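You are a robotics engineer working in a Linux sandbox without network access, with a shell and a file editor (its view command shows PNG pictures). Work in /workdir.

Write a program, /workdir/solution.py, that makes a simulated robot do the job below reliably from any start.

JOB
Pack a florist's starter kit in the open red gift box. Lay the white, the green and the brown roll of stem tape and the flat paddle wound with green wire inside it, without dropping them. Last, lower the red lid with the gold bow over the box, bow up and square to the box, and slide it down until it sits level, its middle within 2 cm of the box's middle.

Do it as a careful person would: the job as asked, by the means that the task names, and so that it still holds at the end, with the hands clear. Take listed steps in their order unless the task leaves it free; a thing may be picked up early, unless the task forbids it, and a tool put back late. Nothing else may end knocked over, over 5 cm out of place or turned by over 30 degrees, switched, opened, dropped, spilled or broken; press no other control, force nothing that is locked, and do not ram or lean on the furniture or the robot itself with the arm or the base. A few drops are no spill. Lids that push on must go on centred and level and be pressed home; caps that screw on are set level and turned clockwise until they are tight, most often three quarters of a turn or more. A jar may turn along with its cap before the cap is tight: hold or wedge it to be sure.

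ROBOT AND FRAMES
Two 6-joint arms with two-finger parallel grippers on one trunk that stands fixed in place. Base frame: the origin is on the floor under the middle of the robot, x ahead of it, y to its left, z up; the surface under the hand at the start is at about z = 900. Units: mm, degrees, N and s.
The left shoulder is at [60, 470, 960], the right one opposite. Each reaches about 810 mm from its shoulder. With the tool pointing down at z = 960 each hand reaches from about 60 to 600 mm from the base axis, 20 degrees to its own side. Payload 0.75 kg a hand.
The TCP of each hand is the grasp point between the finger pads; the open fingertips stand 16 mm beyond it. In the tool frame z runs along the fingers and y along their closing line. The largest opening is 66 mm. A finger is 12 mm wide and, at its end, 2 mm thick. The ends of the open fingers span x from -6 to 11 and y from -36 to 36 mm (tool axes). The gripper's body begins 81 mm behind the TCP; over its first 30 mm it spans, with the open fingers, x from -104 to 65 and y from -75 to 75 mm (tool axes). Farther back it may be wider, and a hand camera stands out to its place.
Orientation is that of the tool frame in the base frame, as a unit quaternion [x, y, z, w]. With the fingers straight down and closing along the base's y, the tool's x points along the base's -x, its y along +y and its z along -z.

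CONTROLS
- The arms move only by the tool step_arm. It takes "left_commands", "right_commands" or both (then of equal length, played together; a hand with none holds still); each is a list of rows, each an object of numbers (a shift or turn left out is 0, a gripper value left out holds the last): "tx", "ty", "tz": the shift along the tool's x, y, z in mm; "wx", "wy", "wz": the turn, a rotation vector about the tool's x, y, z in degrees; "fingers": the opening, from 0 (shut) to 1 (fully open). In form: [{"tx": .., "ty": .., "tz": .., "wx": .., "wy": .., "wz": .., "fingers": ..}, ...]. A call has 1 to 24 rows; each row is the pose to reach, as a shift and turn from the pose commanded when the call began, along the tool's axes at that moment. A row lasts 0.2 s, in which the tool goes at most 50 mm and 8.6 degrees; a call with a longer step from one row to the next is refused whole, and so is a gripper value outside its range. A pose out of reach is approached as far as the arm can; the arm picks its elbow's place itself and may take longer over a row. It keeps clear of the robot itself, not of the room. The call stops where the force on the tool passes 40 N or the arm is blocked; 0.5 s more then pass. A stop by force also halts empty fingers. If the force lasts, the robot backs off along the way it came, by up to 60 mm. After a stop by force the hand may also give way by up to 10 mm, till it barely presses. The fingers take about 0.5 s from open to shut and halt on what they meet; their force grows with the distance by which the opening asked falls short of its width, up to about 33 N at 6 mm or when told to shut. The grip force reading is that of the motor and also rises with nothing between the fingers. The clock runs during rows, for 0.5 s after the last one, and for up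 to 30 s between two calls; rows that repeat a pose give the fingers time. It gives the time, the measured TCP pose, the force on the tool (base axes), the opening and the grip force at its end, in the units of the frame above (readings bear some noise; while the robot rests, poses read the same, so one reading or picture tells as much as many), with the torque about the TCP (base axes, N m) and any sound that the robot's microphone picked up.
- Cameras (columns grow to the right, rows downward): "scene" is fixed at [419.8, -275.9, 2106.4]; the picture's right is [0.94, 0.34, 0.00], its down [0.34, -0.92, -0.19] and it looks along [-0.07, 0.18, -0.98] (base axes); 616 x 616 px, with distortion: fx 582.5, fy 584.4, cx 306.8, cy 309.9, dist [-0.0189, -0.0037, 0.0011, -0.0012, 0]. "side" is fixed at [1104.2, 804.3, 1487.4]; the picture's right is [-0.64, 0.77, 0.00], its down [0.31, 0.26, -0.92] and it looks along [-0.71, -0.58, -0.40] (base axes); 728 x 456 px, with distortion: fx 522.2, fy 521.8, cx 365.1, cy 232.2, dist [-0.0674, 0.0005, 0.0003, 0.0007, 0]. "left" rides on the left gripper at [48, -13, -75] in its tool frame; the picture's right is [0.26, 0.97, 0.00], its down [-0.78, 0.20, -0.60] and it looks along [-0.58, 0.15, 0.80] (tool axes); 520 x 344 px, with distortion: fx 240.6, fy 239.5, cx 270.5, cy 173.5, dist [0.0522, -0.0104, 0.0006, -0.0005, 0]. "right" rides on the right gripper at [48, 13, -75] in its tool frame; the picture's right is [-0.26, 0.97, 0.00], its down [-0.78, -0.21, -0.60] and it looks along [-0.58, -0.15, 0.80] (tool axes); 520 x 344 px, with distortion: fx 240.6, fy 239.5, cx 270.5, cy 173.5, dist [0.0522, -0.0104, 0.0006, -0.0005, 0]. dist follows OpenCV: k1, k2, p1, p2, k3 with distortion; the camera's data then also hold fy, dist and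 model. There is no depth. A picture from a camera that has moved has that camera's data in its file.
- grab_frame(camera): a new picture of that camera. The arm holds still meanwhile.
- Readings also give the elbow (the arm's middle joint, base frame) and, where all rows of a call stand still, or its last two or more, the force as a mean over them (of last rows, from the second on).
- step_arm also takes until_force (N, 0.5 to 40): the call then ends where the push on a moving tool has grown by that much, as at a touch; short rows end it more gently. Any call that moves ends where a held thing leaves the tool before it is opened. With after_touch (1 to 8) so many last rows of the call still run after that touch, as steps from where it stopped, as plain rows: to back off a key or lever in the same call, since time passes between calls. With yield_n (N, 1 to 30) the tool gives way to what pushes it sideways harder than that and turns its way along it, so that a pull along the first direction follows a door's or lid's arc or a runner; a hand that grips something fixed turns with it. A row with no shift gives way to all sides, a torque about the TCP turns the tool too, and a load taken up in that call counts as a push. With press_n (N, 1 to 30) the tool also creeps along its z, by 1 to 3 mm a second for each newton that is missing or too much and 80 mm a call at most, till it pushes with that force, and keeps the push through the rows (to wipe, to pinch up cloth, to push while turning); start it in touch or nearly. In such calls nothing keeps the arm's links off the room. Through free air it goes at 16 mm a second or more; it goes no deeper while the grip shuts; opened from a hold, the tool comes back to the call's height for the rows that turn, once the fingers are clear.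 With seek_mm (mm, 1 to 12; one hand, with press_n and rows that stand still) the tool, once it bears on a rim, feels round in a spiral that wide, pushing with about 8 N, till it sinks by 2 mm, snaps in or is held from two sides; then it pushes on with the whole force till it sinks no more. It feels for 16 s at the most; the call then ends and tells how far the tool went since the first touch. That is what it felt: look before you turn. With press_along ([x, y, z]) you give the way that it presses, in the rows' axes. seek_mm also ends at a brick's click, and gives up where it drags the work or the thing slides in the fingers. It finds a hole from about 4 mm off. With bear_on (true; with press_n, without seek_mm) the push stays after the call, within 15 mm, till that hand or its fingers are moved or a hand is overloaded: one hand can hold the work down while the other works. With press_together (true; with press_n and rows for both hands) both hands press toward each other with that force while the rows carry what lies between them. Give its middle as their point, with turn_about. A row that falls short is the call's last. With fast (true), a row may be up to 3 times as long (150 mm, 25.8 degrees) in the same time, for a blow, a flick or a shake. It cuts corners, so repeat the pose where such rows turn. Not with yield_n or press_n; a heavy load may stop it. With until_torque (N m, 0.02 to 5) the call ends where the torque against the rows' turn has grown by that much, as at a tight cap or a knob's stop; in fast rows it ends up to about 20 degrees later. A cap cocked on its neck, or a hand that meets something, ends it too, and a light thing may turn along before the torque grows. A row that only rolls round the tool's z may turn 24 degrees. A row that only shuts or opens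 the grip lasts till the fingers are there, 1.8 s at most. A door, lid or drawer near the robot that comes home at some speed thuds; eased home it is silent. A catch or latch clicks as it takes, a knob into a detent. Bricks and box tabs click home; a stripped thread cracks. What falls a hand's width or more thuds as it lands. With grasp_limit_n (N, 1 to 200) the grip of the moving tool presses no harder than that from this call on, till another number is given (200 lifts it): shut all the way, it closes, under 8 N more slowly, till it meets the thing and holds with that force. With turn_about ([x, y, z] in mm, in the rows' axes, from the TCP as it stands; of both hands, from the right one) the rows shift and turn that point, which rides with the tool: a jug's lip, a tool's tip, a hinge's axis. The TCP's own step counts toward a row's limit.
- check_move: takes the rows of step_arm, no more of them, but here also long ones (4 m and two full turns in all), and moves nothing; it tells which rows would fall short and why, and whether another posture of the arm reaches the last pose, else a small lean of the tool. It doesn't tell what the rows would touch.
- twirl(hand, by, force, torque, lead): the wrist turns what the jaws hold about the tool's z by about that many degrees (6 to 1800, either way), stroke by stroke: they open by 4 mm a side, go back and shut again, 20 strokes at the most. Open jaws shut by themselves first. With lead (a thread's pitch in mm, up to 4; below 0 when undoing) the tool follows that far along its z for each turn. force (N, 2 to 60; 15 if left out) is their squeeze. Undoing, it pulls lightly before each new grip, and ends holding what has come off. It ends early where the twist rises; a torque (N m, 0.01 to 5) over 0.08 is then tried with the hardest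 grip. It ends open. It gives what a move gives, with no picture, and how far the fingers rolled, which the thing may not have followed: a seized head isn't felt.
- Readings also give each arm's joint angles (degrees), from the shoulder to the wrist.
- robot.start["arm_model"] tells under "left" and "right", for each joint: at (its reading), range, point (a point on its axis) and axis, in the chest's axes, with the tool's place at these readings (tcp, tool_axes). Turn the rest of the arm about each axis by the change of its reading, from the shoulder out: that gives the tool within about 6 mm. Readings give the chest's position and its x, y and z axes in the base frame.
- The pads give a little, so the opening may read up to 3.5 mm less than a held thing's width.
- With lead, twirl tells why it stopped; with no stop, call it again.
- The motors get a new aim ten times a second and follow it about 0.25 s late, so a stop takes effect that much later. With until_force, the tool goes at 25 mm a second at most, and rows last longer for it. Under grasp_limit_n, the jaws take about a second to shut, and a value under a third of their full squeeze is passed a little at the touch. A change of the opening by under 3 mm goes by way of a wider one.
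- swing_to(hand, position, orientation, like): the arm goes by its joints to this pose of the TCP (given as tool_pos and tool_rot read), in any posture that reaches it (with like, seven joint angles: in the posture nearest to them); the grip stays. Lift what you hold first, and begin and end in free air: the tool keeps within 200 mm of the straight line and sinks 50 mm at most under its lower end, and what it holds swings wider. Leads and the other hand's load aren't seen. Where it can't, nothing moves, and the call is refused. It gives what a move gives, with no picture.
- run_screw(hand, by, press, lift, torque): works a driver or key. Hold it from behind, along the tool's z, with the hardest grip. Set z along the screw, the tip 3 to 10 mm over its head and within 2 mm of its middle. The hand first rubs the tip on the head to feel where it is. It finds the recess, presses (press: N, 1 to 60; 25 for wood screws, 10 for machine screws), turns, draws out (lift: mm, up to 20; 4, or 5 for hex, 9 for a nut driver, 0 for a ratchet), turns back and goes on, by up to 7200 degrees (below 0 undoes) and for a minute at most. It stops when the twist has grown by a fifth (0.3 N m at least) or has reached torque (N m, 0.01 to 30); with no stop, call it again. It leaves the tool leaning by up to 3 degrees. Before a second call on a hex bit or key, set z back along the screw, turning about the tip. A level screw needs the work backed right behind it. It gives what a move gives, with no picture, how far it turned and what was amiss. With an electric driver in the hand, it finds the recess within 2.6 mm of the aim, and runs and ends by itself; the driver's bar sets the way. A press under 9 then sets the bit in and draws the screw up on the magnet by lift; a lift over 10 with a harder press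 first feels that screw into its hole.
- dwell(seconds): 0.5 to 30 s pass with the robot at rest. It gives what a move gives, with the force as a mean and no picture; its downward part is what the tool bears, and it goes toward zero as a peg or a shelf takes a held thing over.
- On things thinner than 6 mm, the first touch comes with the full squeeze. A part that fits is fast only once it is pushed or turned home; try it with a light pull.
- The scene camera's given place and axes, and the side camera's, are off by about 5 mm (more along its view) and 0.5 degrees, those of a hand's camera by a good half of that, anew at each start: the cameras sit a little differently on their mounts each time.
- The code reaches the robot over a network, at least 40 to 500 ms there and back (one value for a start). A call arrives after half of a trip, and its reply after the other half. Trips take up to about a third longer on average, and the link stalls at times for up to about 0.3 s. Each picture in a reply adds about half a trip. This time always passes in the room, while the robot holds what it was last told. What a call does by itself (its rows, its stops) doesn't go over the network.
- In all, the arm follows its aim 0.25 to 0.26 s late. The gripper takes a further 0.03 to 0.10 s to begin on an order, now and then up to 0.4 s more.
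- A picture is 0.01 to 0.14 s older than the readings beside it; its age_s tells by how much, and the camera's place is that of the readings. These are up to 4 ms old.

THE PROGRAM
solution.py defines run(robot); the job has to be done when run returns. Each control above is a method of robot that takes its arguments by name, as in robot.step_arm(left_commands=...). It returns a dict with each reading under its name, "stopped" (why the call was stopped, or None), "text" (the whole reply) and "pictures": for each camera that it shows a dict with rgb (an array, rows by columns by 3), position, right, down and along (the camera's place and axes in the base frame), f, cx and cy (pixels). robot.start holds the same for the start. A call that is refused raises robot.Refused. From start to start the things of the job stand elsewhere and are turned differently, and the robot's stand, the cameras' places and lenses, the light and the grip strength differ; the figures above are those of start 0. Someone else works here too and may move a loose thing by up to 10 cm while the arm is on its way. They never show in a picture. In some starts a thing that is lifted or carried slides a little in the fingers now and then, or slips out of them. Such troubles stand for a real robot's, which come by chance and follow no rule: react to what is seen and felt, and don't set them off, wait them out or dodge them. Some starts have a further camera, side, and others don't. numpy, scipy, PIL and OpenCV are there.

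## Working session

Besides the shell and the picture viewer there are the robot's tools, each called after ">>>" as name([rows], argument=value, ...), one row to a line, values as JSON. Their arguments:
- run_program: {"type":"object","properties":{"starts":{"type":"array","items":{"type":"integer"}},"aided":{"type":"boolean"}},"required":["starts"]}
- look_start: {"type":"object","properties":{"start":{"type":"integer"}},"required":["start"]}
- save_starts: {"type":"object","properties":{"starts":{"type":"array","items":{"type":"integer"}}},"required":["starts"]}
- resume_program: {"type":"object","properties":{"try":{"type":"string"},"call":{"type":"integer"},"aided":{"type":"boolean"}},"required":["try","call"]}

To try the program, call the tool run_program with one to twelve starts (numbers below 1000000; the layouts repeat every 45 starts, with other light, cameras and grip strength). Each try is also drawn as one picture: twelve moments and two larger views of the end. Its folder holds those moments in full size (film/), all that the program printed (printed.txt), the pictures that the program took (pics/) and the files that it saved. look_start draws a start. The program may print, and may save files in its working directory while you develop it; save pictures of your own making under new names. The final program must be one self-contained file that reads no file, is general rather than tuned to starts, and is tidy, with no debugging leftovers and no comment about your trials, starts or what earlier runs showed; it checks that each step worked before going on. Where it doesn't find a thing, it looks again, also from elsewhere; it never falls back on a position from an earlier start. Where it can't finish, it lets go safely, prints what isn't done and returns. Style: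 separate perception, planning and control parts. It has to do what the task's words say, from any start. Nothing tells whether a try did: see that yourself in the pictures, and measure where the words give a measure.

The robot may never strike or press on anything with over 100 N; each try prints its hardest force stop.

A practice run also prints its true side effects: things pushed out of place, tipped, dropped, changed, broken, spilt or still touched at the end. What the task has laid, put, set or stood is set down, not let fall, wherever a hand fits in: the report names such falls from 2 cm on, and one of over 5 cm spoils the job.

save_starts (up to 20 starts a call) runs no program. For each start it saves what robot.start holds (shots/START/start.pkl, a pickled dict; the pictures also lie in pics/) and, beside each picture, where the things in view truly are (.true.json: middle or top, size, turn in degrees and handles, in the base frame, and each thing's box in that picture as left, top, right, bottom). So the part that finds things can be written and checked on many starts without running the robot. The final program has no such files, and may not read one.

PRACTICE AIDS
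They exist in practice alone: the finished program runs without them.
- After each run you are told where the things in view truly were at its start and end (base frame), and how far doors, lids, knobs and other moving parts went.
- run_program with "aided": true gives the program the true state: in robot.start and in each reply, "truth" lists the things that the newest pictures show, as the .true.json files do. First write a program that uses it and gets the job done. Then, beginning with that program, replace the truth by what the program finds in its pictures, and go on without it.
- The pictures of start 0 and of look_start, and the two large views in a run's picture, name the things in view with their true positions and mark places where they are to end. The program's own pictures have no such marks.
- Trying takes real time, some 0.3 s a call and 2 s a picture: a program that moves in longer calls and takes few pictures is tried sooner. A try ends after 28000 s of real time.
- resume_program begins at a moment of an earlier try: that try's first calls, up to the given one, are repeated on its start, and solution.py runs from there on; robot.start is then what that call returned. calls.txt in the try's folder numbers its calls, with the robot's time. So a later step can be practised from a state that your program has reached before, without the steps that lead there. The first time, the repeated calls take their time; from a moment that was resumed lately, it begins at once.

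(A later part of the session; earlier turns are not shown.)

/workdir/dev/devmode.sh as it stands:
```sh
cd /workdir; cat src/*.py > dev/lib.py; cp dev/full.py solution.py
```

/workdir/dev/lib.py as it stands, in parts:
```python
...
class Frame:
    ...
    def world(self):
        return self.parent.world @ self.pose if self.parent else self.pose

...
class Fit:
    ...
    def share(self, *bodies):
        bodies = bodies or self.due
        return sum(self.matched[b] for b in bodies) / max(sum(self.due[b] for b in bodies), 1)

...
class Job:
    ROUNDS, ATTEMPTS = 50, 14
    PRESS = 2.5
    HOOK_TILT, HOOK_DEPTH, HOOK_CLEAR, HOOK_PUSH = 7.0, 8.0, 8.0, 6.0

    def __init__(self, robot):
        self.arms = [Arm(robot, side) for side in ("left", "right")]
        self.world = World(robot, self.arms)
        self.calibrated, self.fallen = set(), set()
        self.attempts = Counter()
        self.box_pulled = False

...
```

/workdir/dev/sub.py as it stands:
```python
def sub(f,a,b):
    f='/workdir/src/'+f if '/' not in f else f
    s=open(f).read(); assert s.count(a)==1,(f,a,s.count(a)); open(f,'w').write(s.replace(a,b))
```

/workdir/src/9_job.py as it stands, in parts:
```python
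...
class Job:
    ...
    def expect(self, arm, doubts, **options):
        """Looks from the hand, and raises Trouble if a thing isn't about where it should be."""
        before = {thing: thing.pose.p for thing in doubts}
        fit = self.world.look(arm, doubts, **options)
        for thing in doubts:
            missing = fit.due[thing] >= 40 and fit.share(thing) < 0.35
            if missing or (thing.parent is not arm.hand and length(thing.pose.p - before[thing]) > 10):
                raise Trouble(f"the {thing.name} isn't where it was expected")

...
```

```bash
cd /workdir; cat src/7_planning.py src/8_control.py; cat dev/full.py; cat dev/probe.py; cat dev/stats.py
```

```text
# ======================================================================================
# Planning: which arm takes a thing, how, and where it sets it down
# ======================================================================================

STRETCH_LIMIT = 587.0
EMPTY_TRAVEL_Z = 1080.0
CARRY_Z = TABLE_Z + BOX_HEIGHT + 32
YAWS = np.arange(0, 360, 15.0)


def tool_pose(point, facing, lean):
    """The fingers close across the facing, and lean from straight down toward it."""
    return Pose(point, turn(facing * UP) @ turn((0, 180 - lean, 0)))


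def fingertips_at(point, facing, lean, beyond=0.0):
    return tool_pose(point, facing, lean) @ Pose((-3, 0, beyond - FINGER_REACH))


def raised(arm, pose, height):
    """The pose higher up, and leaning outward as much more as the arm needs to reach it."""
    pose = pose.shifted(height * UP)
    axis = direction(arm.outward(pose.p) - 90)
    for _ in range(6):
        excess = arm.stretch(pose) - STRETCH_LIMIT
        if excess < 0.2:
            break
        pose = pose.nudged(np.r_[0, 0, 0, axis * min(excess / 3, 12)])
    return pose


def lookouts(arm, point):
    """Poses from which the hand's camera sees a point on the table, the best one first."""
    shoulder = arm.linkage.shoulder
    distance = np.clip(length((point - shoulder)[:2]) - 150, 270, 490)
    for aside in (0, 14, -14):
        facing = arm.outward(point) + aside
        yield tool_pose(shoulder + direction(facing) * distance + 120 * UP, facing - 2 * aside, 0)


def hooked(level, shoulder, tilt, depth, out):
    """The lid near its level pose on the rim: its corner toward the shoulder tilted down and put
    depth below the rim and out from the box's corner."""
    corners = direction(level.yaw + np.arange(45, 360, 90))
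    toward = corners[np.argmax(corners @ (shoulder - level.p))]
    pivot = Pose(level.p + toward * LID_HALF * np.sqrt(2))
    moved = pivot.nudged(np.r_[toward * out - UP * depth, np.cross(UP, toward) * tilt])
    return moved @ pivot.inverse() @ level


def hand_points(shut, opening):
    """Points round what the fingers sweep and under the gripper, too dense to pass through a wall."""
    lines, inner, outer = [], shut / 2, opening / 2
    for side, (tip, middle, root) in itertools.product((-1, 1), ((-2, -19, -27), (8.5, 20, 24))):
        edge = [(tip, inner, FINGER_REACH), (tip, outer + 0.5, FINGER_REACH), (middle, outer + 24, -40),
                (root, outer + 29, -52), (root, outer + 29, -80), (root, inner + 3, -80), (root, inner + 3, -50)]
        lines.append(np.array(edge) * (1, side, 1))
    for (x0, x1), y, z in (((-22, 34), 77, -80), ((-104, -22), 25, -80), ((34, 65), 32, -72)):
        lines.append(np.array([(x0, -y, z), (x1, -y, z), (x1, y, z), (x0, y, z)], float))
    return np.concatenate([dotted(line, 6) for line in lines])


class Handling:
    """The ways to pinch a thing (hand poses in its axes), its width in them and the opening round it."""

    def __init__(self, points, leans, cost_of_lean, width, opening, facing=0.0, ground=0.0):
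        ways = list(itertools.product(points, leans))
        self.grips = Pose.array([fingertips_at(point, facing, lean, self.depth(point[2] - ground, lean))
                                 for point, lean in ways])
        self.costs = np.array([cost_of_lean * lean + 0.03 * abs(point[0]) for point, lean in ways])
        self.width, self.opening = width, opening

    @staticmethod
    def depth(height, lean):
        """How far the fingertips may pass a point at that height and just stay clear of the ground."""
        return (height - 2.5 - 5.3 * np.sin(np.radians(lean))) / np.cos(np.radians(lean))


ROLL_HANDLING = Handling([(0, y, 8) for y in both(21.5)], (0, 6, 12, 17, 22, 27, 32), 0.08, 21.7, 39)
PADDLE_HANDLING = Handling([(x, 0, 9) for x in (0, -20)], (0, 10, 18, 25, 32, 39), 0.05, 49.3, 64)
LID_HANDLING = Handling([(0, 0, 42)], (0, 10, 18, 25, 31, 37, 43, 49, 55), 0.05, 15.3, 42, 3, LID_HEIGHT)


def handling_of(thing):
    return {"lid": LID_HANDLING, "paddle": PADDLE_HANDLING}.get(thing.name, ROLL_HANDLING)


@dataclass
class Leg:
    """One carry or pull: the arm, the thing's pose to start from, the hand on it, and the pose to end in."""
    arm: ArmModel
    start: Pose
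    grip: Pose
    end: Pose
    final: bool
    merit: float


def best_of(legs):
    return max((leg for leg in legs if leg.merit > -np.inf), key=lambda leg: leg.merit, default=None)


def joined(first, second):
    """The merit of two steps together: mostly that of the worse one."""
    return 0.85 * np.minimum(first, second) + 0.15 * np.maximum(first, second)


class Planner:
    """Rates hand poses at a thing by the room and reach that they leave, in mm; under ROOM is too tight."""

    ROOM, AMPLE = 2.0, 9.0

    def __init__(self, world, thing, shut=0.0, opening=0.0):
        self.world, self.thing = world, thing
        self.others = world.apart_from(thing)
        self.hand_points = hand_points(shut, opening)

    def room(self, points, ground):
        gaps = [other.gap(points, ground + 1.5) for other in self.others] + [self.world.table.gap(points)]
        return np.min(gaps, axis=0).min(axis=-1)

    def room_on_table(self, poses):
        return self.room(poses.apply(self.thing.foot) + 6 * UP, TABLE_Z)

    def rate(self, arm, poses, grips):
        """The merit of each of the thing's poses (rows) with each grip (columns) for an arm."""
        hands, middle = poses[:, None] @ grips, poses.p.mean(axis=0)
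        sample = raised(arm, tool_pose(middle, arm.outward(middle), 0), 0)
        readings = hands.shifted(arm.linkage.wrist(arm.reading_for(sample)) - arm.linkage.wrist(sample))
        joints, spare = arm.linkage.joints(readings), STRETCH_LIMIT - arm.linkage.stretch(readings)
        roll, bend, facing = np.abs(np.moveaxis(joints[..., 3:], -1, 0))
        possible = (spare > 0) & (spare < 340) & (roll < 95) & (bend > 18) & (bend < 118) & (facing < 112)
        merit = np.where(possible, np.minimum(self.ROOM + 0.15 * spare, self.AMPLE), -np.inf)
        for ground in np.unique(poses.p[:, 2].round()):
            chosen = possible & (poses.p[:, 2].round() == ground)[:, None]
            if chosen.any():
                room = self.room(hands[chosen].apply(self.hand_points), ground)
                merit[chosen] = np.minimum(merit[chosen], room)
        return np.where(merit >= self.ROOM, merit - 0.008 * facing, -np.inf)

    def allows(self, arm, pose, grip):
        return self.rate(arm, Pose.array([pose]), Pose.array([grip])).max() > -np.inf


class Pile:
    """The height of what lies in the box, on a grid in the box's axes."""

    CELL, HALF = 2.0, 46

    def __init__(self, box, packed):
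        self.frame = box.world
        cells = np.indices((2 * self.HALF + 1,) * 2).reshape(2, -1).T - self.HALF
        floor = self.frame.apply(np.c_[self.CELL * cells, np.full(len(cells), BOX_FLOOR)])
        eye = self.frame.p + 1e5 * UP
        rays = unit(floor - eye)
        heights = np.maximum(eye[2] + cast(eye, rays, packed)[0] * rays[:, 2], floor[:, 2])
        self.heights = heights.reshape(2 * self.HALF + 1, -1)
        self.wary_heights = cv2.dilate(self.heights, cv2.getStructuringElement(cv2.MORPH_ELLIPSE, (7, 7)))

    def lowered(self, thing, pose):
        """The pose come to rest on what is under it, and how far it is from tipping off."""
        points = pose.apply(thing.foot)
        cells = np.rint(self.frame.local(points)[:, :2] / self.CELL).astype(int) + self.HALF
        cells = tuple(np.clip(cells, 0, 2 * self.HALF).T)
        top = self.wary_heights[cells].max()
        levers = (points - pose.p)[self.heights[cells] > top - 2]
        footing = (levers @ direction(YAWS).T).max(axis=0).min() if len(levers) else 0
        return pose.shifted((top - pose.p[2]) * UP), max(footing, -10)


class CarryPlanner(Planner):
    """Plans how a thing gets into or onto the box, if need be by way of a spot on the table.

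    Each further attempt at a thing is less keen on detours and more on other grips."""

    RELAY_COST = 2.5

    def __init__(self, world, thing, attempt):
        ways = handling_of(thing)
        super().__init__(world, thing, ways.width, ways.opening)
        self.grips, self.relay_cost = ways.grips, self.RELAY_COST * (1 + attempt)
        whims = np.random.default_rng(attempt).random(len(ways.costs))
        self.costs = ways.costs + whims * np.clip(attempt - 2, 0, 4)
        goals = self.lid_goals() if thing is world.lid else self.packing_goals()
        for least in (self.ROOM, -np.inf):
            self.goals = [goal for goal in goals if goal[1] >= least]
            self.ending = self.goal_merits()
            if self.ending:
                break

    def alike(self, pose):
        """The poses in which the thing would lie just as in this one."""
        yaws = np.arange(0, 360, self.thing.period) if self.thing.period else YAWS
        return [pose @ Pose.level(0, 0, 0, yaw) for yaw in yaws]

    def lid_goals(self):
        """The lid square on the box, as high as where it has to be level, with the most it may merit."""
        return [(self.world.box.world @ Pose.level(0, 0, BOX_HEIGHT, yaw), self.AMPLE) for yaw in YAWS[::6]]

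    def packing_goals(self):
        """Poses in the box, on its floor or on what lies there, with the most that each may merit."""
        box, thing, goals = self.world.box, self.thing, []
        packed = [other for other in self.others if other.parent is box]
        pile = Pile(box, packed)
        spots = [xy for xy in itertools.product(range(-42, 43, 7), repeat=2) if packed or length(xy) < 26]
        for spot, yaw in itertools.product(spots + [other.pose.p[:2] for other in packed], thing.yaws(15)):
            pose, footing = pile.lowered(thing, box.world @ Pose.level(*spot, 0, yaw))
            room = BOX_INNER_HALF - np.abs(box.world.local(pose.apply(thing.foot))[:, :2]).max()
            if room >= self.ROOM and pose.p[2] + thing.height < TABLE_Z + BOX_HEIGHT - 3:
                merit = min(0.45 * footing - 4, room) - 0.08 * max(length(spot) - 12, 0)
                goals += [(goal, merit) for goal in self.alike(pose)]
        return goals

    def table_spots(self):
        """Spots between the arms, each as poses turned all round, with the most that these may merit."""
        radius = np.linalg.norm(self.thing.foot, axis=1).max()
        spots = np.array([(x, y, TABLE_Z) for x in range(290, 640, 35) for y in range(-315, 316, 35)], float)
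        for spot in spots[self.world.table.inside(spots) > 0.7 * radius + 25]:
            poses = Pose.array([Pose.level(*spot, yaw) for yaw in YAWS])
            room = self.room_on_table(poses) - 4
            if room.max() >= self.ROOM:
                yield poses, np.where(room >= self.ROOM, room, -np.inf)

    def merits_at(self, arm, poses, limits):
        return np.minimum(self.rate(arm, poses, self.grips), np.array(limits)[:, None])

    def goal_merits(self):
        """For each arm that reaches a goal, the merit of each goal with each grip."""
        if not self.goals:
            return {}
        poses, limits = zip(*self.goals)
        merits = {arm: self.merits_at(arm, Pose.array(poses), limits) for arm in self.world.arms}
        return {arm: merit for arm, merit in merits.items() if merit.max() > -np.inf}

    def onward_merits(self, poses):
        """What the last leg would merit if the thing lay in each of these poses, which go all round."""
        merits = [joined(ending.max(axis=0), self.rate(arm, poses, self.grips)) - self.costs
                  for arm, ending in self.ending.items()]
        turns = len(self.alike(Pose()))
        return np.tile(np.max(merits, axis=(0, 2)).reshape(turns, -1).max(axis=0), turns)

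    def next_leg(self):
        """The best leg to a goal, or to a spot from where a goal can be reached."""
        starts = Pose.array(self.alike(self.thing.world))
        taking = {arm: self.rate(arm, starts, self.grips) for arm in self.world.arms}

        def best_leg(arm, ends, merits, final):
            merits = joined(taking[arm].max(axis=0), merits) - self.costs - self.relay_cost * (not final)
            end, grip = np.unravel_index(merits.argmax(), merits.shape)
            start = starts[taking[arm][:, grip].argmax()]
            return Leg(arm, start, self.grips[grip], ends[end], final, merits.max())

        legs = [best_leg(arm, [pose for pose, _ in self.goals], self.ending[arm], True) for arm in self.ending]
        takers = [arm for arm in taking if taking[arm].max() > -np.inf]
        if takers and legs and max(leg.merit for leg in legs) < self.AMPLE - self.relay_cost - 1.5:
            for poses, room in self.table_spots():
                limits = np.minimum(self.onward_merits(poses), room)
                if limits.max() - self.relay_cost > max(leg.merit for leg in legs):
                    legs += [best_leg(arm, poses, self.merits_at(arm, poses, limits), False) for arm in takers]
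        return best_of(legs)


class PullPlanner(Planner):
    """Plans how the shut fingertips slide a thing nearer that can't be reached or gripped where it is."""

    def touch(self, toward):
        """Where the fingertips go, in the thing's axes: inside the box's wall, or pressed on any other."""
        if self.thing is self.world.box:
            return toward * (BOX_INNER_HALF / np.abs(toward).max() - 20) + (BOX_HEIGHT - 14) * UP
        return toward * 62 * (self.thing is self.world.lid) + (self.thing.height - 8) * UP

    def next_leg(self):
        start, legs = self.thing.world, []
        is_box = self.thing is self.world.box
        distances, leans = ((26, 38), (0, 10, 20)) if is_box else ((40, 70, 100, 130), (0, 15, 30, 40, 50))
        for arm, aside, distance in itertools.product(self.world.arms, range(-75, 76, 15), distances):
            outward = arm.outward(start.p)
            toward = -direction(outward + aside)
            way = Pose.array(start.way_to(start.shifted(toward * distance), 12))
            room = min(self.room_on_table(way).min() - 4, self.world.table.inside(way.p[-1]) - 70)
            if room < self.ROOM:
                continue
            touch = start.apply(self.touch(toward @ start.R))
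            grips = start.inverse() @ Pose.array([fingertips_at(touch, outward, lean) for lean in leans])
            merits = self.rate(arm, Pose.array([start, way[0], way[-1]]), grips).min(axis=0)
            merits = np.minimum(merits, room) - 0.03 * np.array(leans)
            gain = distance * np.cos(np.radians(aside)) - length(start.p - arm.linkage.shoulder)
            legs.append(Leg(arm, start, grips[merits.argmax()], way[-1], False, merits.max() + 0.06 * gain))
        return best_of(legs)


# ======================================================================================
# Control: moves of one arm. All poses are those of the true hand.
# ======================================================================================

class Trouble(Exception):
    """A step didn't go as it should."""


class Arm(ArmModel):
    """Friction holds each joint back, the shoulder the more the farther it reaches, so commands lead."""

    LEADS = np.array([[-0.13, -0.37, -0.92, -0.11, -0.38, -0.15],     # while the angle falls
                      [0.14, 0.52, 0.10, 0.14, 0.15, 0.12]])          # while it rises
    SHOULDER_LEADS_PER_MM = (-0.0044, -0.0015)
    STILL = 0.1
    ROWS, ROW_SHIFT, ROW_TURN = 24, 48.0, 8.3
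    ROW_KEYS = ("tx", "ty", "tz", "wx", "wy", "wz")

    def __init__(self, robot, side):
        super().__init__(robot.start, side)
        self.robot = robot
        self.command = self.reading
        self.parked = False

    def call(self, control, command, **arguments):
        """Runs one of the robot's controls, and raises Trouble where the arm doesn't get to the command."""
        self.parked = False
        try:
            reply = control(**arguments)
        except self.robot.Refused as refusal:
            raise Trouble(f"a move of the {self.side} arm was refused: {refusal}") from refusal
        self.read(reply)
        self.command = command
        if reply["stopped"] or "out of reach" in reply["text"]:
            self.command = self.reading
            raise Trouble(f"the {self.side} arm stopped short: {reply['stopped'] or 'out of reach'}")

    def send(self, commands, opening=None):
        """Plays the commanded poses as rows."""
        steps = [self.command.inverse() @ command for command in commands]
        grip = {} if opening is None else {"fingers": min(opening / FULL_OPENING, 1.0)}
        rows = [dict(zip(self.ROW_KEYS, np.r_[step.p, turn_vector(step.R)].tolist()), **grip) for step in steps]
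        self.call(self.robot.step_arm, commands[-1], **{self.side + "_commands": rows})

    def lead(self, reading, rising):
        lever = length((reading.p - 100 * reading.R[:, 2] - self.linkage.shoulder)[:2])
        lead = np.choose(rising.astype(int), self.LEADS)
        lead[1] += lever * self.SHOULDER_LEADS_PER_MM[int(rising[1])]
        return lead

    def follow(self, poses, opening=None):
        """Takes the hand through the poses, a row each."""
        commands, joints = [self.command], self.joints
        lead = wrap(self.linkage.joints(self.command) - joints)
        for pose in poses:
            reading = self.reading_for(pose)
            if self.linkage.stretch(reading) > STRETCH_LIMIT + 10:
                raise Trouble(f"the way is out of the {self.side} arm's reach")
            aim = self.linkage.joints(reading)
            moving = np.abs(aim - joints) > self.STILL
            lead = np.where(moving, self.lead(reading, aim > joints), lead)
            joints = np.where(moving, aim, joints)
            commands += commands[-1].way_to(self.linkage.chain(aim + lead)[0], self.ROW_SHIFT, self.ROW_TURN)
        for first in range(1, len(commands), self.ROWS):
            self.send(commands[first:first + self.ROWS], opening)

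    def move(self, goal, pace):
        """Straight to the goal, by about pace a row. Gives the shift that is still missing."""
        self.follow(self.hand.pose.way_to(goal, pace))
        return goal.p - self.hand.pose.p

    def rise(self, height):
        self.move(raised(self, self.hand.pose, height), 8)

    def set_opening(self, opening):
        self.send([self.command] * 2, opening)

    def travel(self, goal, height=EMPTY_TRAVEL_Z, opening=None):
        """Up to the height, across by the joints, and down to the goal."""
        ends = [raised(self, pose, max(height - pose.p[2], 0)) for pose in (self.hand.pose, goal)]
        first, last = (self.linkage.joints(pose) for pose in ends)
        sweep = np.abs(last - first)
        count = int(max(sweep[:2].max() / 3, sweep.max() / 6)) + 1
        across = [self.linkage.chain(first + (last - first) * (k + 1) / count)[0] for k in range(count)]
        across = [pose.shifted(UP * max(height - pose.p[2], 0)) for pose in across]
        self.follow(self.hand.pose.way_to(ends[0], 20) + ends[:1] + across + ends[1].way_to(goal, 20), opening)

    def park(self):
        """Out of the way. The last swing names the pose outright, so the command is known afterwards."""
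        if self.parked:
            return
        home = tool_pose(self.linkage.shoulder + (220, 0, 200), 0, 0)
        self.travel(home)
        self.call(self.robot.swing_to, home, hand=self.side, position=home.p.tolist(),
                  orientation=Rotation.from_matrix(home.R).as_quat().tolist(), like=self.joint_readings)
        self.parked = True
import sys; sys.path.insert(0,'/workdir/dev')
from probe import *
def run(robot):
    R=Spy(robot); hook(R); Job.ROUNDS=24
    try: Job(R).do()
    except Exception: R.log(traceback.format_exc()); traceback.print_exc()
"""dev only: wraps the robot to keep truth, logs to a file, saves annotated pictures"""
from util import *
import lib, os, time, traceback
class Spy:
    def __init__(s,robot):
        s.r=robot; s.start=robot.start; s.Refused=robot.Refused; s.truth=robot.start.get('truth'); s.n=0; s.frames=[]; s.last=robot.start; s.out=open('log.txt','w')
    def __getattr__(s,k):
        f=getattr(s.r,k)
        def g(**kw):
            r=f(**kw); s.n+=1
            if r.get('truth'): s.truth=r['truth']
            if k!='grab_frame': s.last=r
            else: s.frames.append({'pictures':r['pictures']})
            if r.get('stopped'): s.log('STOPPED',r['stopped'][:260])
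            for key in r:
                if 'sound' in key or 'heard' in key: s.log('SOUND',key,r[key])
            return r
        return g
    def log(s,*a): print(f'[{s.n}]',*a,file=s.out,flush=True)
    def true(s,name,near=None):
        if not s.truth: return ''
        T=s.truth['things'] if isinstance(s.truth,dict) else s.truth
        key={'box':'gift box','lid':'box lid','paddle':'paddle'}.get(name,'stem')
        c=[t for t in T or [] if 'centre' in t and t['name'].startswith(key)]
        if not c: return 'T?'
        t=min(c,key=lambda t:length(np.array(t['centre'])-near)) if near is not None else c[0]
        return "T(%.0f %.0f z%.0f-%.0f y%.0f t%.0f)"%(*t['centre'][:2],*t['foot_top_z'],t['yaw'],t['tilt'])
def fmt(P): return '(%.1f %.1f %.1f y%.1f t%.1f)'%(*P.p,P.yaw,P.tilt)
def v(a): return '['+' '.join('%.1f'%x for x in a)+']'
def fitstr(fit): return ' '.join(f'{getattr(b,"name","f").split()[0]}:{int(fit.matched[b])}/{int(fit.due[b])}' for b in fit.due if fit.due[b])+f' c{fit.cost:.0f}'
def wrapm(cls,name,after=None,before=None):
    f=getattr(cls,name)
    def g(self,*a,**k):
        b=before(self,*a,**k) if before else None
        r=f(self,*a,**k)
        if after: after(self,r,b,*a,**k)
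        return r
    setattr(cls,name,g)
def snap(spy,w,tag='',pic=None,arm='same'):
    pic=pic or w.lastpic; arm=w.lastarm if arm=='same' else arm
    im=draw(pic,w.known()+(arm.fingers if arm else []),w.bodies(),1.5); os.makedirs('an',exist_ok=True)
    cv2.imwrite(f'an/{spy.n:03d}_{tag}.jpg',im)
def hook(R):
    log=R.log
    def pic(w,r,b,arm=None): w.lastpic,w.lastarm=r,arm; w.pics=(getattr(w,'pics',[])+[(r,arm)])[-2:]
    wrapm(World,'picture',pic)
    def look(w,fit,b,arm,doubts,**k):
        log('look',fitstr(fit),'dh',v(b[0].step_to(arm.hand.pose)),*[f'{t.name.split()[0]} d{v(p.step_to(t.pose))} {fmt(t.world)} {R.true(t.name,t.world.p)}' for t,p in b[1].items()])
        for p,a in w.pics[-2 if k.get('with_scene') else -1:]: snap(R,w,'look' if a else 'scene',p,a)
    def state(w,*a):
        keep=w.robot,w.table,getattr(w,'pics',[]),getattr(w,'lastpic',None); w.robot=w.table=w.lastpic=None; w.pics=[]
        for x in w.arms: x.robot=None
        b=pickle.dumps((w,)+a)
        w.robot,w.table,w.pics,w.lastpic=keep
        for x in w.arms: x.robot=keep[0]
        R.frames=[]; return b
    def store(kind,b):
        os.makedirs('st',exist_ok=True); pickle.dump((b,R.frames,R.truth),open(f'st/{R.n:03d}_{kind}.pkl','wb'))
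    wrapm(World,'look',look,lambda w,arm,doubts,**k:(arm.hand.pose,{t:t.pose for t in doubts}))
    wrapm(World,'look',lambda w,r,b,*a,**k:store('look',b),lambda w,arm,doubts,**k:state(w,arm,doubts,k))
    wrapm(World,'survey',lambda w,r,b,*a,**k:store('survey',b),lambda w,*a:state(w,*a))
    def survey(w,r,b,*a):
        log('survey',*[f"{t.name.split()[0]}{fmt(t.world) if t.found else ' LOST'}{R.true(t.name,t.world.p)}" for t in w.things if not t.found or not b[t][1] or length(b[t][0].p-t.world.p)>2.5]); snap(R,w,'survey')
    wrapm(World,'survey',survey,lambda w,*a:{t:(t.world,t.found) for t in w.things})
    def leg(p,l,b,*a,**k):
        log('=== PLAN' if type(p) is CarryPlanner else '=== PULL',p.thing.name,l and f'{l.arm.side} lean {180-l.grip.tilt:.0f} final {l.final} merit {l.merit:.1f} end {fmt(l.end)} stretch {l.arm.stretch(l.start@l.grip):.0f} {l.arm.stretch(l.end@l.grip):.0f}','%.0fs'%(time.time()-b))
    for c in(CarryPlanner,PullPlanner): wrapm(c,'next_leg',leg,lambda *a,**k:time.time())
    wrapm(Arm,'move',lambda a,r,b,goal,*x,**k: log('  miss',v(a.hand.pose.step_to(goal)),'F',v(a.force),'w',a.opening))
    wrapm(Arm,'set_opening',lambda a,r,b,o: log('  opening',o,a.opening))
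    wrapm(Trouble,'__init__',lambda e,r,b,m: log('TROUBLE',m[:150]))
    def pr(*a): log('PRINT',*a); print(*a)
    lib.print=pr
    lagof=lambda a: wrap(a.linkage.joints(a.command)-a.joints)
    lagf=open('lag.txt','w')
    def sent(a,r,b,commands,*x,**k):
        seq=[b[1]]+list(commands); J=[a.linkage.joints(c) for c in seq[-3:]]
        print(json.dumps(dict(n=R.n,side=a.side,before=list(b[0]),after=list(a.joints),lag=list(lagof(a)),lag0=list(b[2]),last=list(J[-1]-J[-2]),rows=len(commands),w=a.opening,F=list(a.force))),file=lagf,flush=True)
    wrapm(Arm,'send',sent,lambda a,*x,**k:(a.joints,a.command,lagof(a)))
import re,sys,glob,numpy as np
rows=[]
for d in sys.argv[1:]:
    L=open(d+'/log.txt').read().split('\n'); g=[];p=[]
    for i,l in enumerate(L):
        m=re.match(r'\[(\d+)\]\s+opening (\d+) ([\d.]+)',l)
        if m and 'miss' in L[i-1]:
            v=[float(x) for x in re.search(r'miss \[(.*?)\]',L[i-1])[1].split()]
            (g if m[2]=='0' else p).append('%.0f/%.0f'%(np.hypot(*v[:2]),v[2])+(':'+m[3] if m[2]=='0' else ''))
    low=[]
    for l in L:
        if ' look ' in l:
            sh={k:(int(a),int(b)) for k,a,b in re.findall(r'(\w+):(\d+)/(\d+)',l)}
            for k in re.findall(r'(\w+) d\[',l):
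                if k in sh and sh[k][1]>=25 and sh[k][0]/sh[k][1]<0.62: low.append(l.split()[0]+k+':%d/%d'%sh[k])
    print(d,'\n  grasp',*g,'\n  place',*p,'\n  low',*low)
```

```bash
cd /workdir/dev; python - <<'E'
from sub import sub
sub('9_job.py' if False else '../src/9_job.py','''            missing = fit.due[thing] >= 40 and fit.share(thing) < 0.35
''','''            least = self.LEAST_BOX_SHARE if thing is self.world.box else self.LEAST_SHARE
            missing = fit.due[thing] >= 40 and fit.share(thing) < least
''')
E
cat sub.py; grep -n "LEAST" ../src/9_job.py
```

```text
def sub(f,a,b):
    f='/workdir/src/'+f if '/' not in f else f
    s=open(f).read(); assert s.count(a)==1,(f,a,s.count(a)); open(f,'w').write(s.replace(a,b))
26:            least = self.LEAST_BOX_SHARE if thing is self.world.box else self.LEAST_SHARE
```

```bash
cd /workdir/dev; python - <<'E'
from sub import sub
sub('9_job.py','''    PRESS = 2.5
''','''    LEAST_SHARE, LEAST_BOX_SHARE = 0.35, 0.2
    PRESS = 2.5
''')
E
cd ..; sh dev/devmode.sh; cat solution.py; python -c "import sys; sys.path.insert(0,'dev'); import lib; print(lib.Job.LEAST_BOX_SHARE)"; awk 'length>115{print FILENAME": "FNR": "length}' src/*.py; python -m pyflakes dev/lib.py 2>&1 | head; ls runs | tail -30
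```

```text
import sys; sys.path.insert(0,'/workdir/dev')
from probe import *
def run(robot):
    R=Spy(robot); hook(R); Job.ROUNDS=24
    try: Job(R).do()
    except Exception: R.log(traceback.format_exc()); traceback.print_exc()
0.2
python3.13: No module named pyflakes
014_start3
015_start19
016_start65
016_start66
016_start67
016_start68
016_start69
016_start70
016_start71
016_start72
016_start73
016_start74
017_start90
017_start91
017_start92
017_start94
017_start95
017_start96
018_start100
018_start91
018_start92
018_start96
018_start97
018_start98
019_start100
019_start91
019_start96
019_start97
019_start98
019_start99
```

>>> run_program(starts=[101,102,103,104,105,106,107,108,110,113,117,119], aided=true)

```text
start 101: the program ran to its end; ended at 358 s after 172 calls; force stops 0; side effects: none; picture: runs/020_start101/film.png
truly, at the start (base frame, mm): stem tape middle [461.0, 246.0, 906.0], turned -140.0 degrees; gift box top [553.0, 39.0, 904.0], turned -108.0 degrees; stem tape middle [340.0, 170.0, 906.0], turned -53.0 degrees; stem tape middle [307.0, 3.0, 906.0], turned 171.0 degrees; paddle of florist wire middle [376.0, -198.0, 909.0], turned -136.0 degrees; box lid middle [509.0, -372.0, 926.0], turned -173.0 degrees; gift box middle [553.0, 39.0, 936.0], turned -108.0 degrees
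truly, at the end (base frame, mm): stem tape middle [534.0, 41.0, 910.0], turned -130.0 degrees; stem tape middle [534.0, 40.0, 923.0], turned -29.0 degrees; stem tape middle [531.0, 38.0, 936.0], turned -151.0 degrees; paddle of florist wire middle [542.0, 45.0, 952.0], turned -62.0 degrees; box lid middle [554.0, 36.0, 972.0], turned -18.0 degrees; gift box middle [554.0, 35.0, 936.0], turned -108.0 degrees
The kit is in the box and the lid is on.

start 102: the program ran to its end; ended at 567 s after 257 calls; force stops 0; side effects: gift box was pushed out of place; picture: runs/020_start102/film.png
truly, at the start (base frame, mm): stem tape middle [327.0, 157.0, 906.0], turned 96.0 degrees; gift box top [510.0, -33.0, 904.0], turned 87.0 degrees; stem tape middle [331.0, 260.0, 906.0], turned 88.0 degrees; stem tape middle [310.0, 35.0, 906.0], turned 72.0 degrees; paddle of florist wire middle [306.0, -124.0, 909.0], turned 83.0 degrees; box lid middle [511.0, -258.0, 926.0], turned -107.0 degrees; gift box middle [510.0, -33.0, 936.0], turned 87.0 degrees
truly, at the end (base frame, mm): stem tape middle [555.0, 68.0, 910.0], turned 98.0 degrees; gift box top [535.0, 52.0, 904.0], turned 104.0 degrees; stem tape middle [558.0, 74.0, 923.0], turned 98.0 degrees; stem tape middle [562.0, 81.0, 936.0], turned 81.0 degrees; paddle of florist wire middle [552.0, 72.0, 952.0], turned 103.0 degrees; box lid middle [535.0, 52.0, 972.0], turned -76.0 degrees; gift box middle [535.0, 52.0, 936.0], turned 104.0 degrees
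Setback: the white roll isn't where it was expected.
Setback: the lid didn't go down.
Setback: the lid didn't go down.
The kit is in the box and the lid is on.

start 103: the program ran to its end; ended at 351 s after 175 calls; force stops 0; side effects: none; picture: runs/020_start103/film.png
truly, at the start (base frame, mm): stem tape middle [574.0, 82.0, 906.0], turned -68.0 degrees; gift box top [471.0, -75.0, 904.0], turned 99.0 degrees; stem tape middle [463.0, 77.0, 906.0], turned 51.0 degrees; stem tape middle [307.0, -23.0, 906.0], turned 112.0 degrees; paddle of florist wire middle [341.0, -305.0, 909.0], turned -85.0 degrees; box lid middle [516.0, -358.0, 926.0], turned 79.0 degrees; gift box middle [471.0, -75.0, 936.0], turned 99.0 degrees
truly, at the end (base frame, mm): stem tape middle [450.0, -66.0, 910.0], turned -150.0 degrees; stem tape middle [450.0, -63.0, 923.0], turned 35.0 degrees; stem tape middle [449.0, -64.0, 936.0], turned 90.0 degrees; paddle of florist wire middle [458.0, -67.0, 952.0], turned -126.0 degrees; box lid middle [471.0, -72.0, 972.0], turned 9.0 degrees; gift box middle [472.0, -72.0, 936.0], turned 99.0 degrees
The kit is in the box and the lid is on.

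start 104: the program ran to its end; ended at 337 s after 154 calls; force stops 0; side effects: none; picture: runs/020_start104/film.png
truly, at the start (base frame, mm): stem tape middle [595.0, 161.0, 906.0], turned 9.0 degrees; gift box top [496.0, 13.0, 904.0], turned -180.0 degrees; stem tape middle [407.0, 254.0, 906.0], turned 123.0 degrees; stem tape middle [320.0, 35.0, 906.0], turned 19.0 degrees; paddle of florist wire middle [312.0, -82.0, 909.0], turned -10.0 degrees; box lid middle [471.0, -233.0, 926.0], turned 10.0 degrees; gift box middle [496.0, 13.0, 936.0], turned -180.0 degrees
truly, at the end (base frame, mm): stem tape middle [501.0, 34.0, 910.0], turned -35.0 degrees; gift box top [498.0, 13.0, 904.0], turned 180.0 degrees; stem tape middle [500.0, 34.0, 923.0], turned 63.0 degrees; stem tape middle [506.0, 34.0, 936.0], turned 112.0 degrees; paddle of florist wire middle [506.0, 30.0, 952.0], turned -135.0 degrees; box lid middle [498.0, 14.0, 972.0], turned 90.0 degrees; gift box middle [498.0, 13.0, 936.0], turned 180.0 degrees
The kit is in the box and the lid is on.

start 105: the program ran to its end; ended at 333 s after 153 calls; force stops 0; side effects: none; picture: runs/020_start105/film.png
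truly, at the start (base frame, mm): stem tape middle [532.0, 183.0, 906.0], turned 120.0 degrees; gift box top [567.0, -80.0, 904.0], turned -161.0 degrees; stem tape middle [403.0, 25.0, 906.0], turned -149.0 degrees; stem tape middle [372.0, -75.0, 906.0], turned -3.0 degrees; paddle of florist wire middle [350.0, -239.0, 909.0], turned 5.0 degrees; box lid middle [540.0, -378.0, 926.0], turned -9.0 degrees; gift box middle [567.0, -80.0, 936.0], turned -161.0 degrees
truly, at the end (base frame, mm): stem tape middle [547.0, -82.0, 910.0], turned -96.0 degrees; stem tape middle [552.0, -81.0, 923.0], turned 176.0 degrees; stem tape middle [551.0, -79.0, 936.0], turned -24.0 degrees; paddle of florist wire middle [563.0, -80.0, 952.0], turned 50.0 degrees; box lid middle [568.0, -79.0, 972.0], turned 20.0 degrees; gift box middle [567.0, -78.0, 936.0], turned -160.0 degrees
The kit is in the box and the lid is on.

start 106: the program ran to its end; ended at 305 s after 130 calls; force stops 0; side effects: none; picture: runs/020_start106/film.png
truly, at the start (base frame, mm): stem tape middle [451.0, 156.0, 906.0], turned 20.0 degrees; gift box top [463.0, -2.0, 904.0], turned -101.0 degrees; stem tape middle [353.0, 247.0, 906.0], turned -110.0 degrees; stem tape middle [312.0, -33.0, 906.0], turned 65.0 degrees; paddle of florist wire middle [323.0, -191.0, 909.0], turned 109.0 degrees; box lid middle [516.0, -258.0, 926.0], turned 157.0 degrees; gift box middle [463.0, -2.0, 936.0], turned -101.0 degrees
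truly, at the end (base frame, mm): stem tape middle [445.0, -1.0, 910.0], turned 55.0 degrees; gift box top [464.0, -2.0, 904.0], turned -100.0 degrees; stem tape middle [445.0, -3.0, 923.0], turned -85.0 degrees; stem tape middle [447.0, 3.0, 936.0], turned 77.0 degrees; paddle of florist wire middle [449.0, 5.0, 952.0], turned 79.0 degrees; box lid middle [463.0, -2.0, 972.0], turned -101.0 degrees; gift box middle [464.0, -2.0, 936.0], turned -100.0 degrees
The kit is in the box and the lid is on.

start 107: the program ran to its end; ended at 332 s after 152 calls; force stops 0; side effects: none; picture: runs/020_start107/film.png
truly, at the start (base frame, mm): stem tape middle [562.0, 201.0, 906.0], turned -87.0 degrees; gift box top [510.0, -4.0, 904.0], turned 170.0 degrees; stem tape middle [311.0, 239.0, 906.0], turned -156.0 degrees; stem tape middle [310.0, 52.0, 906.0], turned -77.0 degrees; paddle of florist wire middle [319.0, -153.0, 909.0], turned 75.0 degrees; box lid middle [504.0, -279.0, 926.0], turned 16.0 degrees; gift box middle [510.0, -4.0, 936.0], turned 170.0 degrees
truly, at the end (base frame, mm): stem tape middle [493.0, -6.0, 910.0], turned -74.0 degrees; gift box top [513.0, -7.0, 904.0], turned 170.0 degrees; stem tape middle [499.0, -5.0, 923.0], turned -124.0 degrees; stem tape middle [496.0, -12.0, 936.0], turned -45.0 degrees; paddle of florist wire middle [497.0, -17.0, 952.0], turned 35.0 degrees; box lid middle [514.0, -7.0, 972.0], turned 80.0 degrees; gift box middle [513.0, -7.0, 936.0], turned 170.0 degrees
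The kit is in the box and the lid is on.

start 108: the program ran to its end; ended at 455 s after 216 calls; force stops 0; side effects: none; picture: runs/020_start108/film.png
truly, at the start (base frame, mm): stem tape middle [715.0, 318.0, 906.0], turned 24.0 degrees; gift box top [595.0, 120.0, 904.0], turned -90.0 degrees; stem tape middle [449.0, 397.0, 906.0], turned 115.0 degrees; stem tape middle [399.0, 229.0, 906.0], turned -72.0 degrees; paddle of florist wire middle [418.0, 14.0, 909.0], turned 41.0 degrees; box lid middle [681.0, -89.0, 926.0], turned 89.0 degrees; gift box middle [595.0, 120.0, 936.0], turned -90.0 degrees
truly, at the end (base frame, mm): stem tape middle [572.0, 120.0, 910.0], turned 53.0 degrees; stem tape middle [574.0, 119.0, 923.0], turned 129.0 degrees; stem tape middle [576.0, 119.0, 936.0], turned -44.0 degrees; paddle of florist wire middle [583.0, 121.0, 952.0], turned 135.0 degrees; box lid middle [595.0, 119.0, 972.0], turned 180.0 degrees; gift box middle [595.0, 120.0, 936.0], turned -90.0 degrees
truly, parts that move: leaf shine spray trigger turns from 0 (shut) to 20 (open) degrees: -0 at the start, -0 to -0 on the way, -0 at the end
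Setback: the green roll isn't where it was expected.
The kit is in the box and the lid is on.

start 110: the program ran to its end; ended at 375 s after 155 calls; force stops 0; side effects: none; picture: runs/020_start110/film.png
truly, at the start (base frame, mm): stem tape middle [569.0, 163.0, 906.0], turned 3.0 degrees; gift box top [501.0, -14.0, 904.0], turned 85.0 degrees; stem tape middle [352.0, 267.0, 906.0], turned 115.0 degrees; stem tape middle [356.0, 84.0, 906.0], turned 177.0 degrees; paddle of florist wire middle [314.0, -79.0, 909.0], turned 170.0 degrees; box lid middle [433.0, -215.0, 926.0], turned -179.0 degrees; gift box middle [501.0, -14.0, 936.0], turned 85.0 degrees
truly, at the end (base frame, mm): stem tape middle [482.0, -14.0, 910.0], turned 28.0 degrees; stem tape middle [482.0, -17.0, 923.0], turned 125.0 degrees; stem tape middle [484.0, -11.0, 936.0], turned -172.0 degrees; paddle of florist wire middle [492.0, 1.0, 952.0], turned -50.0 degrees; box lid middle [502.0, -14.0, 972.0], turned -96.0 degrees; gift box middle [502.0, -13.0, 936.0], turned 85.0 degrees
The kit is in the box and the lid is on.

start 113: the program ran to its end; ended at 379 s after 174 calls; force stops 0; side effects: none; picture: runs/020_start113/film.png
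truly, at the start (base frame, mm): stem tape middle [702.0, 286.0, 906.0], turned -89.0 degrees; gift box top [570.0, 152.0, 904.0], turned 178.0 degrees; stem tape middle [314.0, 321.0, 906.0], turned -74.0 degrees; stem tape middle [420.0, 203.0, 906.0], turned -122.0 degrees; paddle of florist wire middle [346.0, -21.0, 909.0], turned 155.0 degrees; box lid middle [569.0, -214.0, 926.0], turned 166.0 degrees; gift box middle [570.0, 152.0, 936.0], turned 178.0 degrees
truly, at the end (base frame, mm): stem tape middle [551.0, 151.0, 910.0], turned -16.0 degrees; stem tape middle [552.0, 151.0, 923.0], turned -45.0 degrees; stem tape middle [553.0, 151.0, 936.0], turned -94.0 degrees; paddle of florist wire middle [559.0, 153.0, 952.0], turned 133.0 degrees; box lid middle [572.0, 146.0, 972.0], turned -2.0 degrees; gift box middle [572.0, 148.0, 936.0], turned 178.0 degrees
The kit is in the box and the lid is on.

start 117: the program ran to its end; ended at 330 s after 162 calls; force stops 0; side effects: none; picture: runs/020_start117/film.png
truly, at the start (base frame, mm): stem tape middle [662.0, 292.0, 906.0], turned 175.0 degrees; gift box top [579.0, 138.0, 904.0], turned -101.0 degrees; stem tape middle [472.0, 374.0, 906.0], turned 166.0 degrees; stem tape middle [350.0, 214.0, 906.0], turned -59.0 degrees; paddle of florist wire middle [339.0, -35.0, 909.0], turned -21.0 degrees; box lid middle [595.0, -154.0, 926.0], turned 108.0 degrees; gift box middle [579.0, 138.0, 936.0], turned -101.0 degrees
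truly, at the end (base frame, mm): stem tape middle [563.0, 158.0, 910.0], turned -164.0 degrees; stem tape middle [562.0, 162.0, 923.0], turned 175.0 degrees; stem tape middle [563.0, 164.0, 936.0], turned -17.0 degrees; paddle of florist wire middle [570.0, 158.0, 952.0], turned -56.0 degrees; box lid middle [581.0, 140.0, 972.0], turned 169.0 degrees; gift box middle [581.0, 141.0, 936.0], turned -101.0 degrees
The kit is in the box and the lid is on.

start 119: the program ran to its end; ended at 276 s after 130 calls; force stops 0; side effects: none; picture: runs/020_start119/film.png
truly, at the start (base frame, mm): stem tape middle [611.0, 200.0, 906.0], turned -47.0 degrees; gift box top [498.0, -1.0, 904.0], turned -176.0 degrees; stem tape middle [429.0, 230.0, 906.0], turned 3.0 degrees; stem tape middle [335.0, 34.0, 906.0], turned -153.0 degrees; paddle of florist wire middle [362.0, -174.0, 909.0], turned 96.0 degrees; box lid middle [569.0, -209.0, 926.0], turned -2.0 degrees; gift box middle [498.0, -1.0, 936.0], turned -176.0 degrees
truly, at the end (base frame, mm): stem tape middle [498.0, 20.0, 910.0], turned -88.0 degrees; gift box top [493.0, -2.0, 904.0], turned -175.0 degrees; stem tape middle [496.0, 13.0, 923.0], turned -51.0 degrees; stem tape middle [503.0, 14.0, 936.0], turned -163.0 degrees; paddle of florist wire middle [501.0, 15.0, 952.0], turned 50.0 degrees; box lid middle [493.0, -3.0, 972.0], turned 5.0 degrees; gift box middle [493.0, -2.0, 936.0], turned -175.0 degrees
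The kit is in the box and the lid is on.
```

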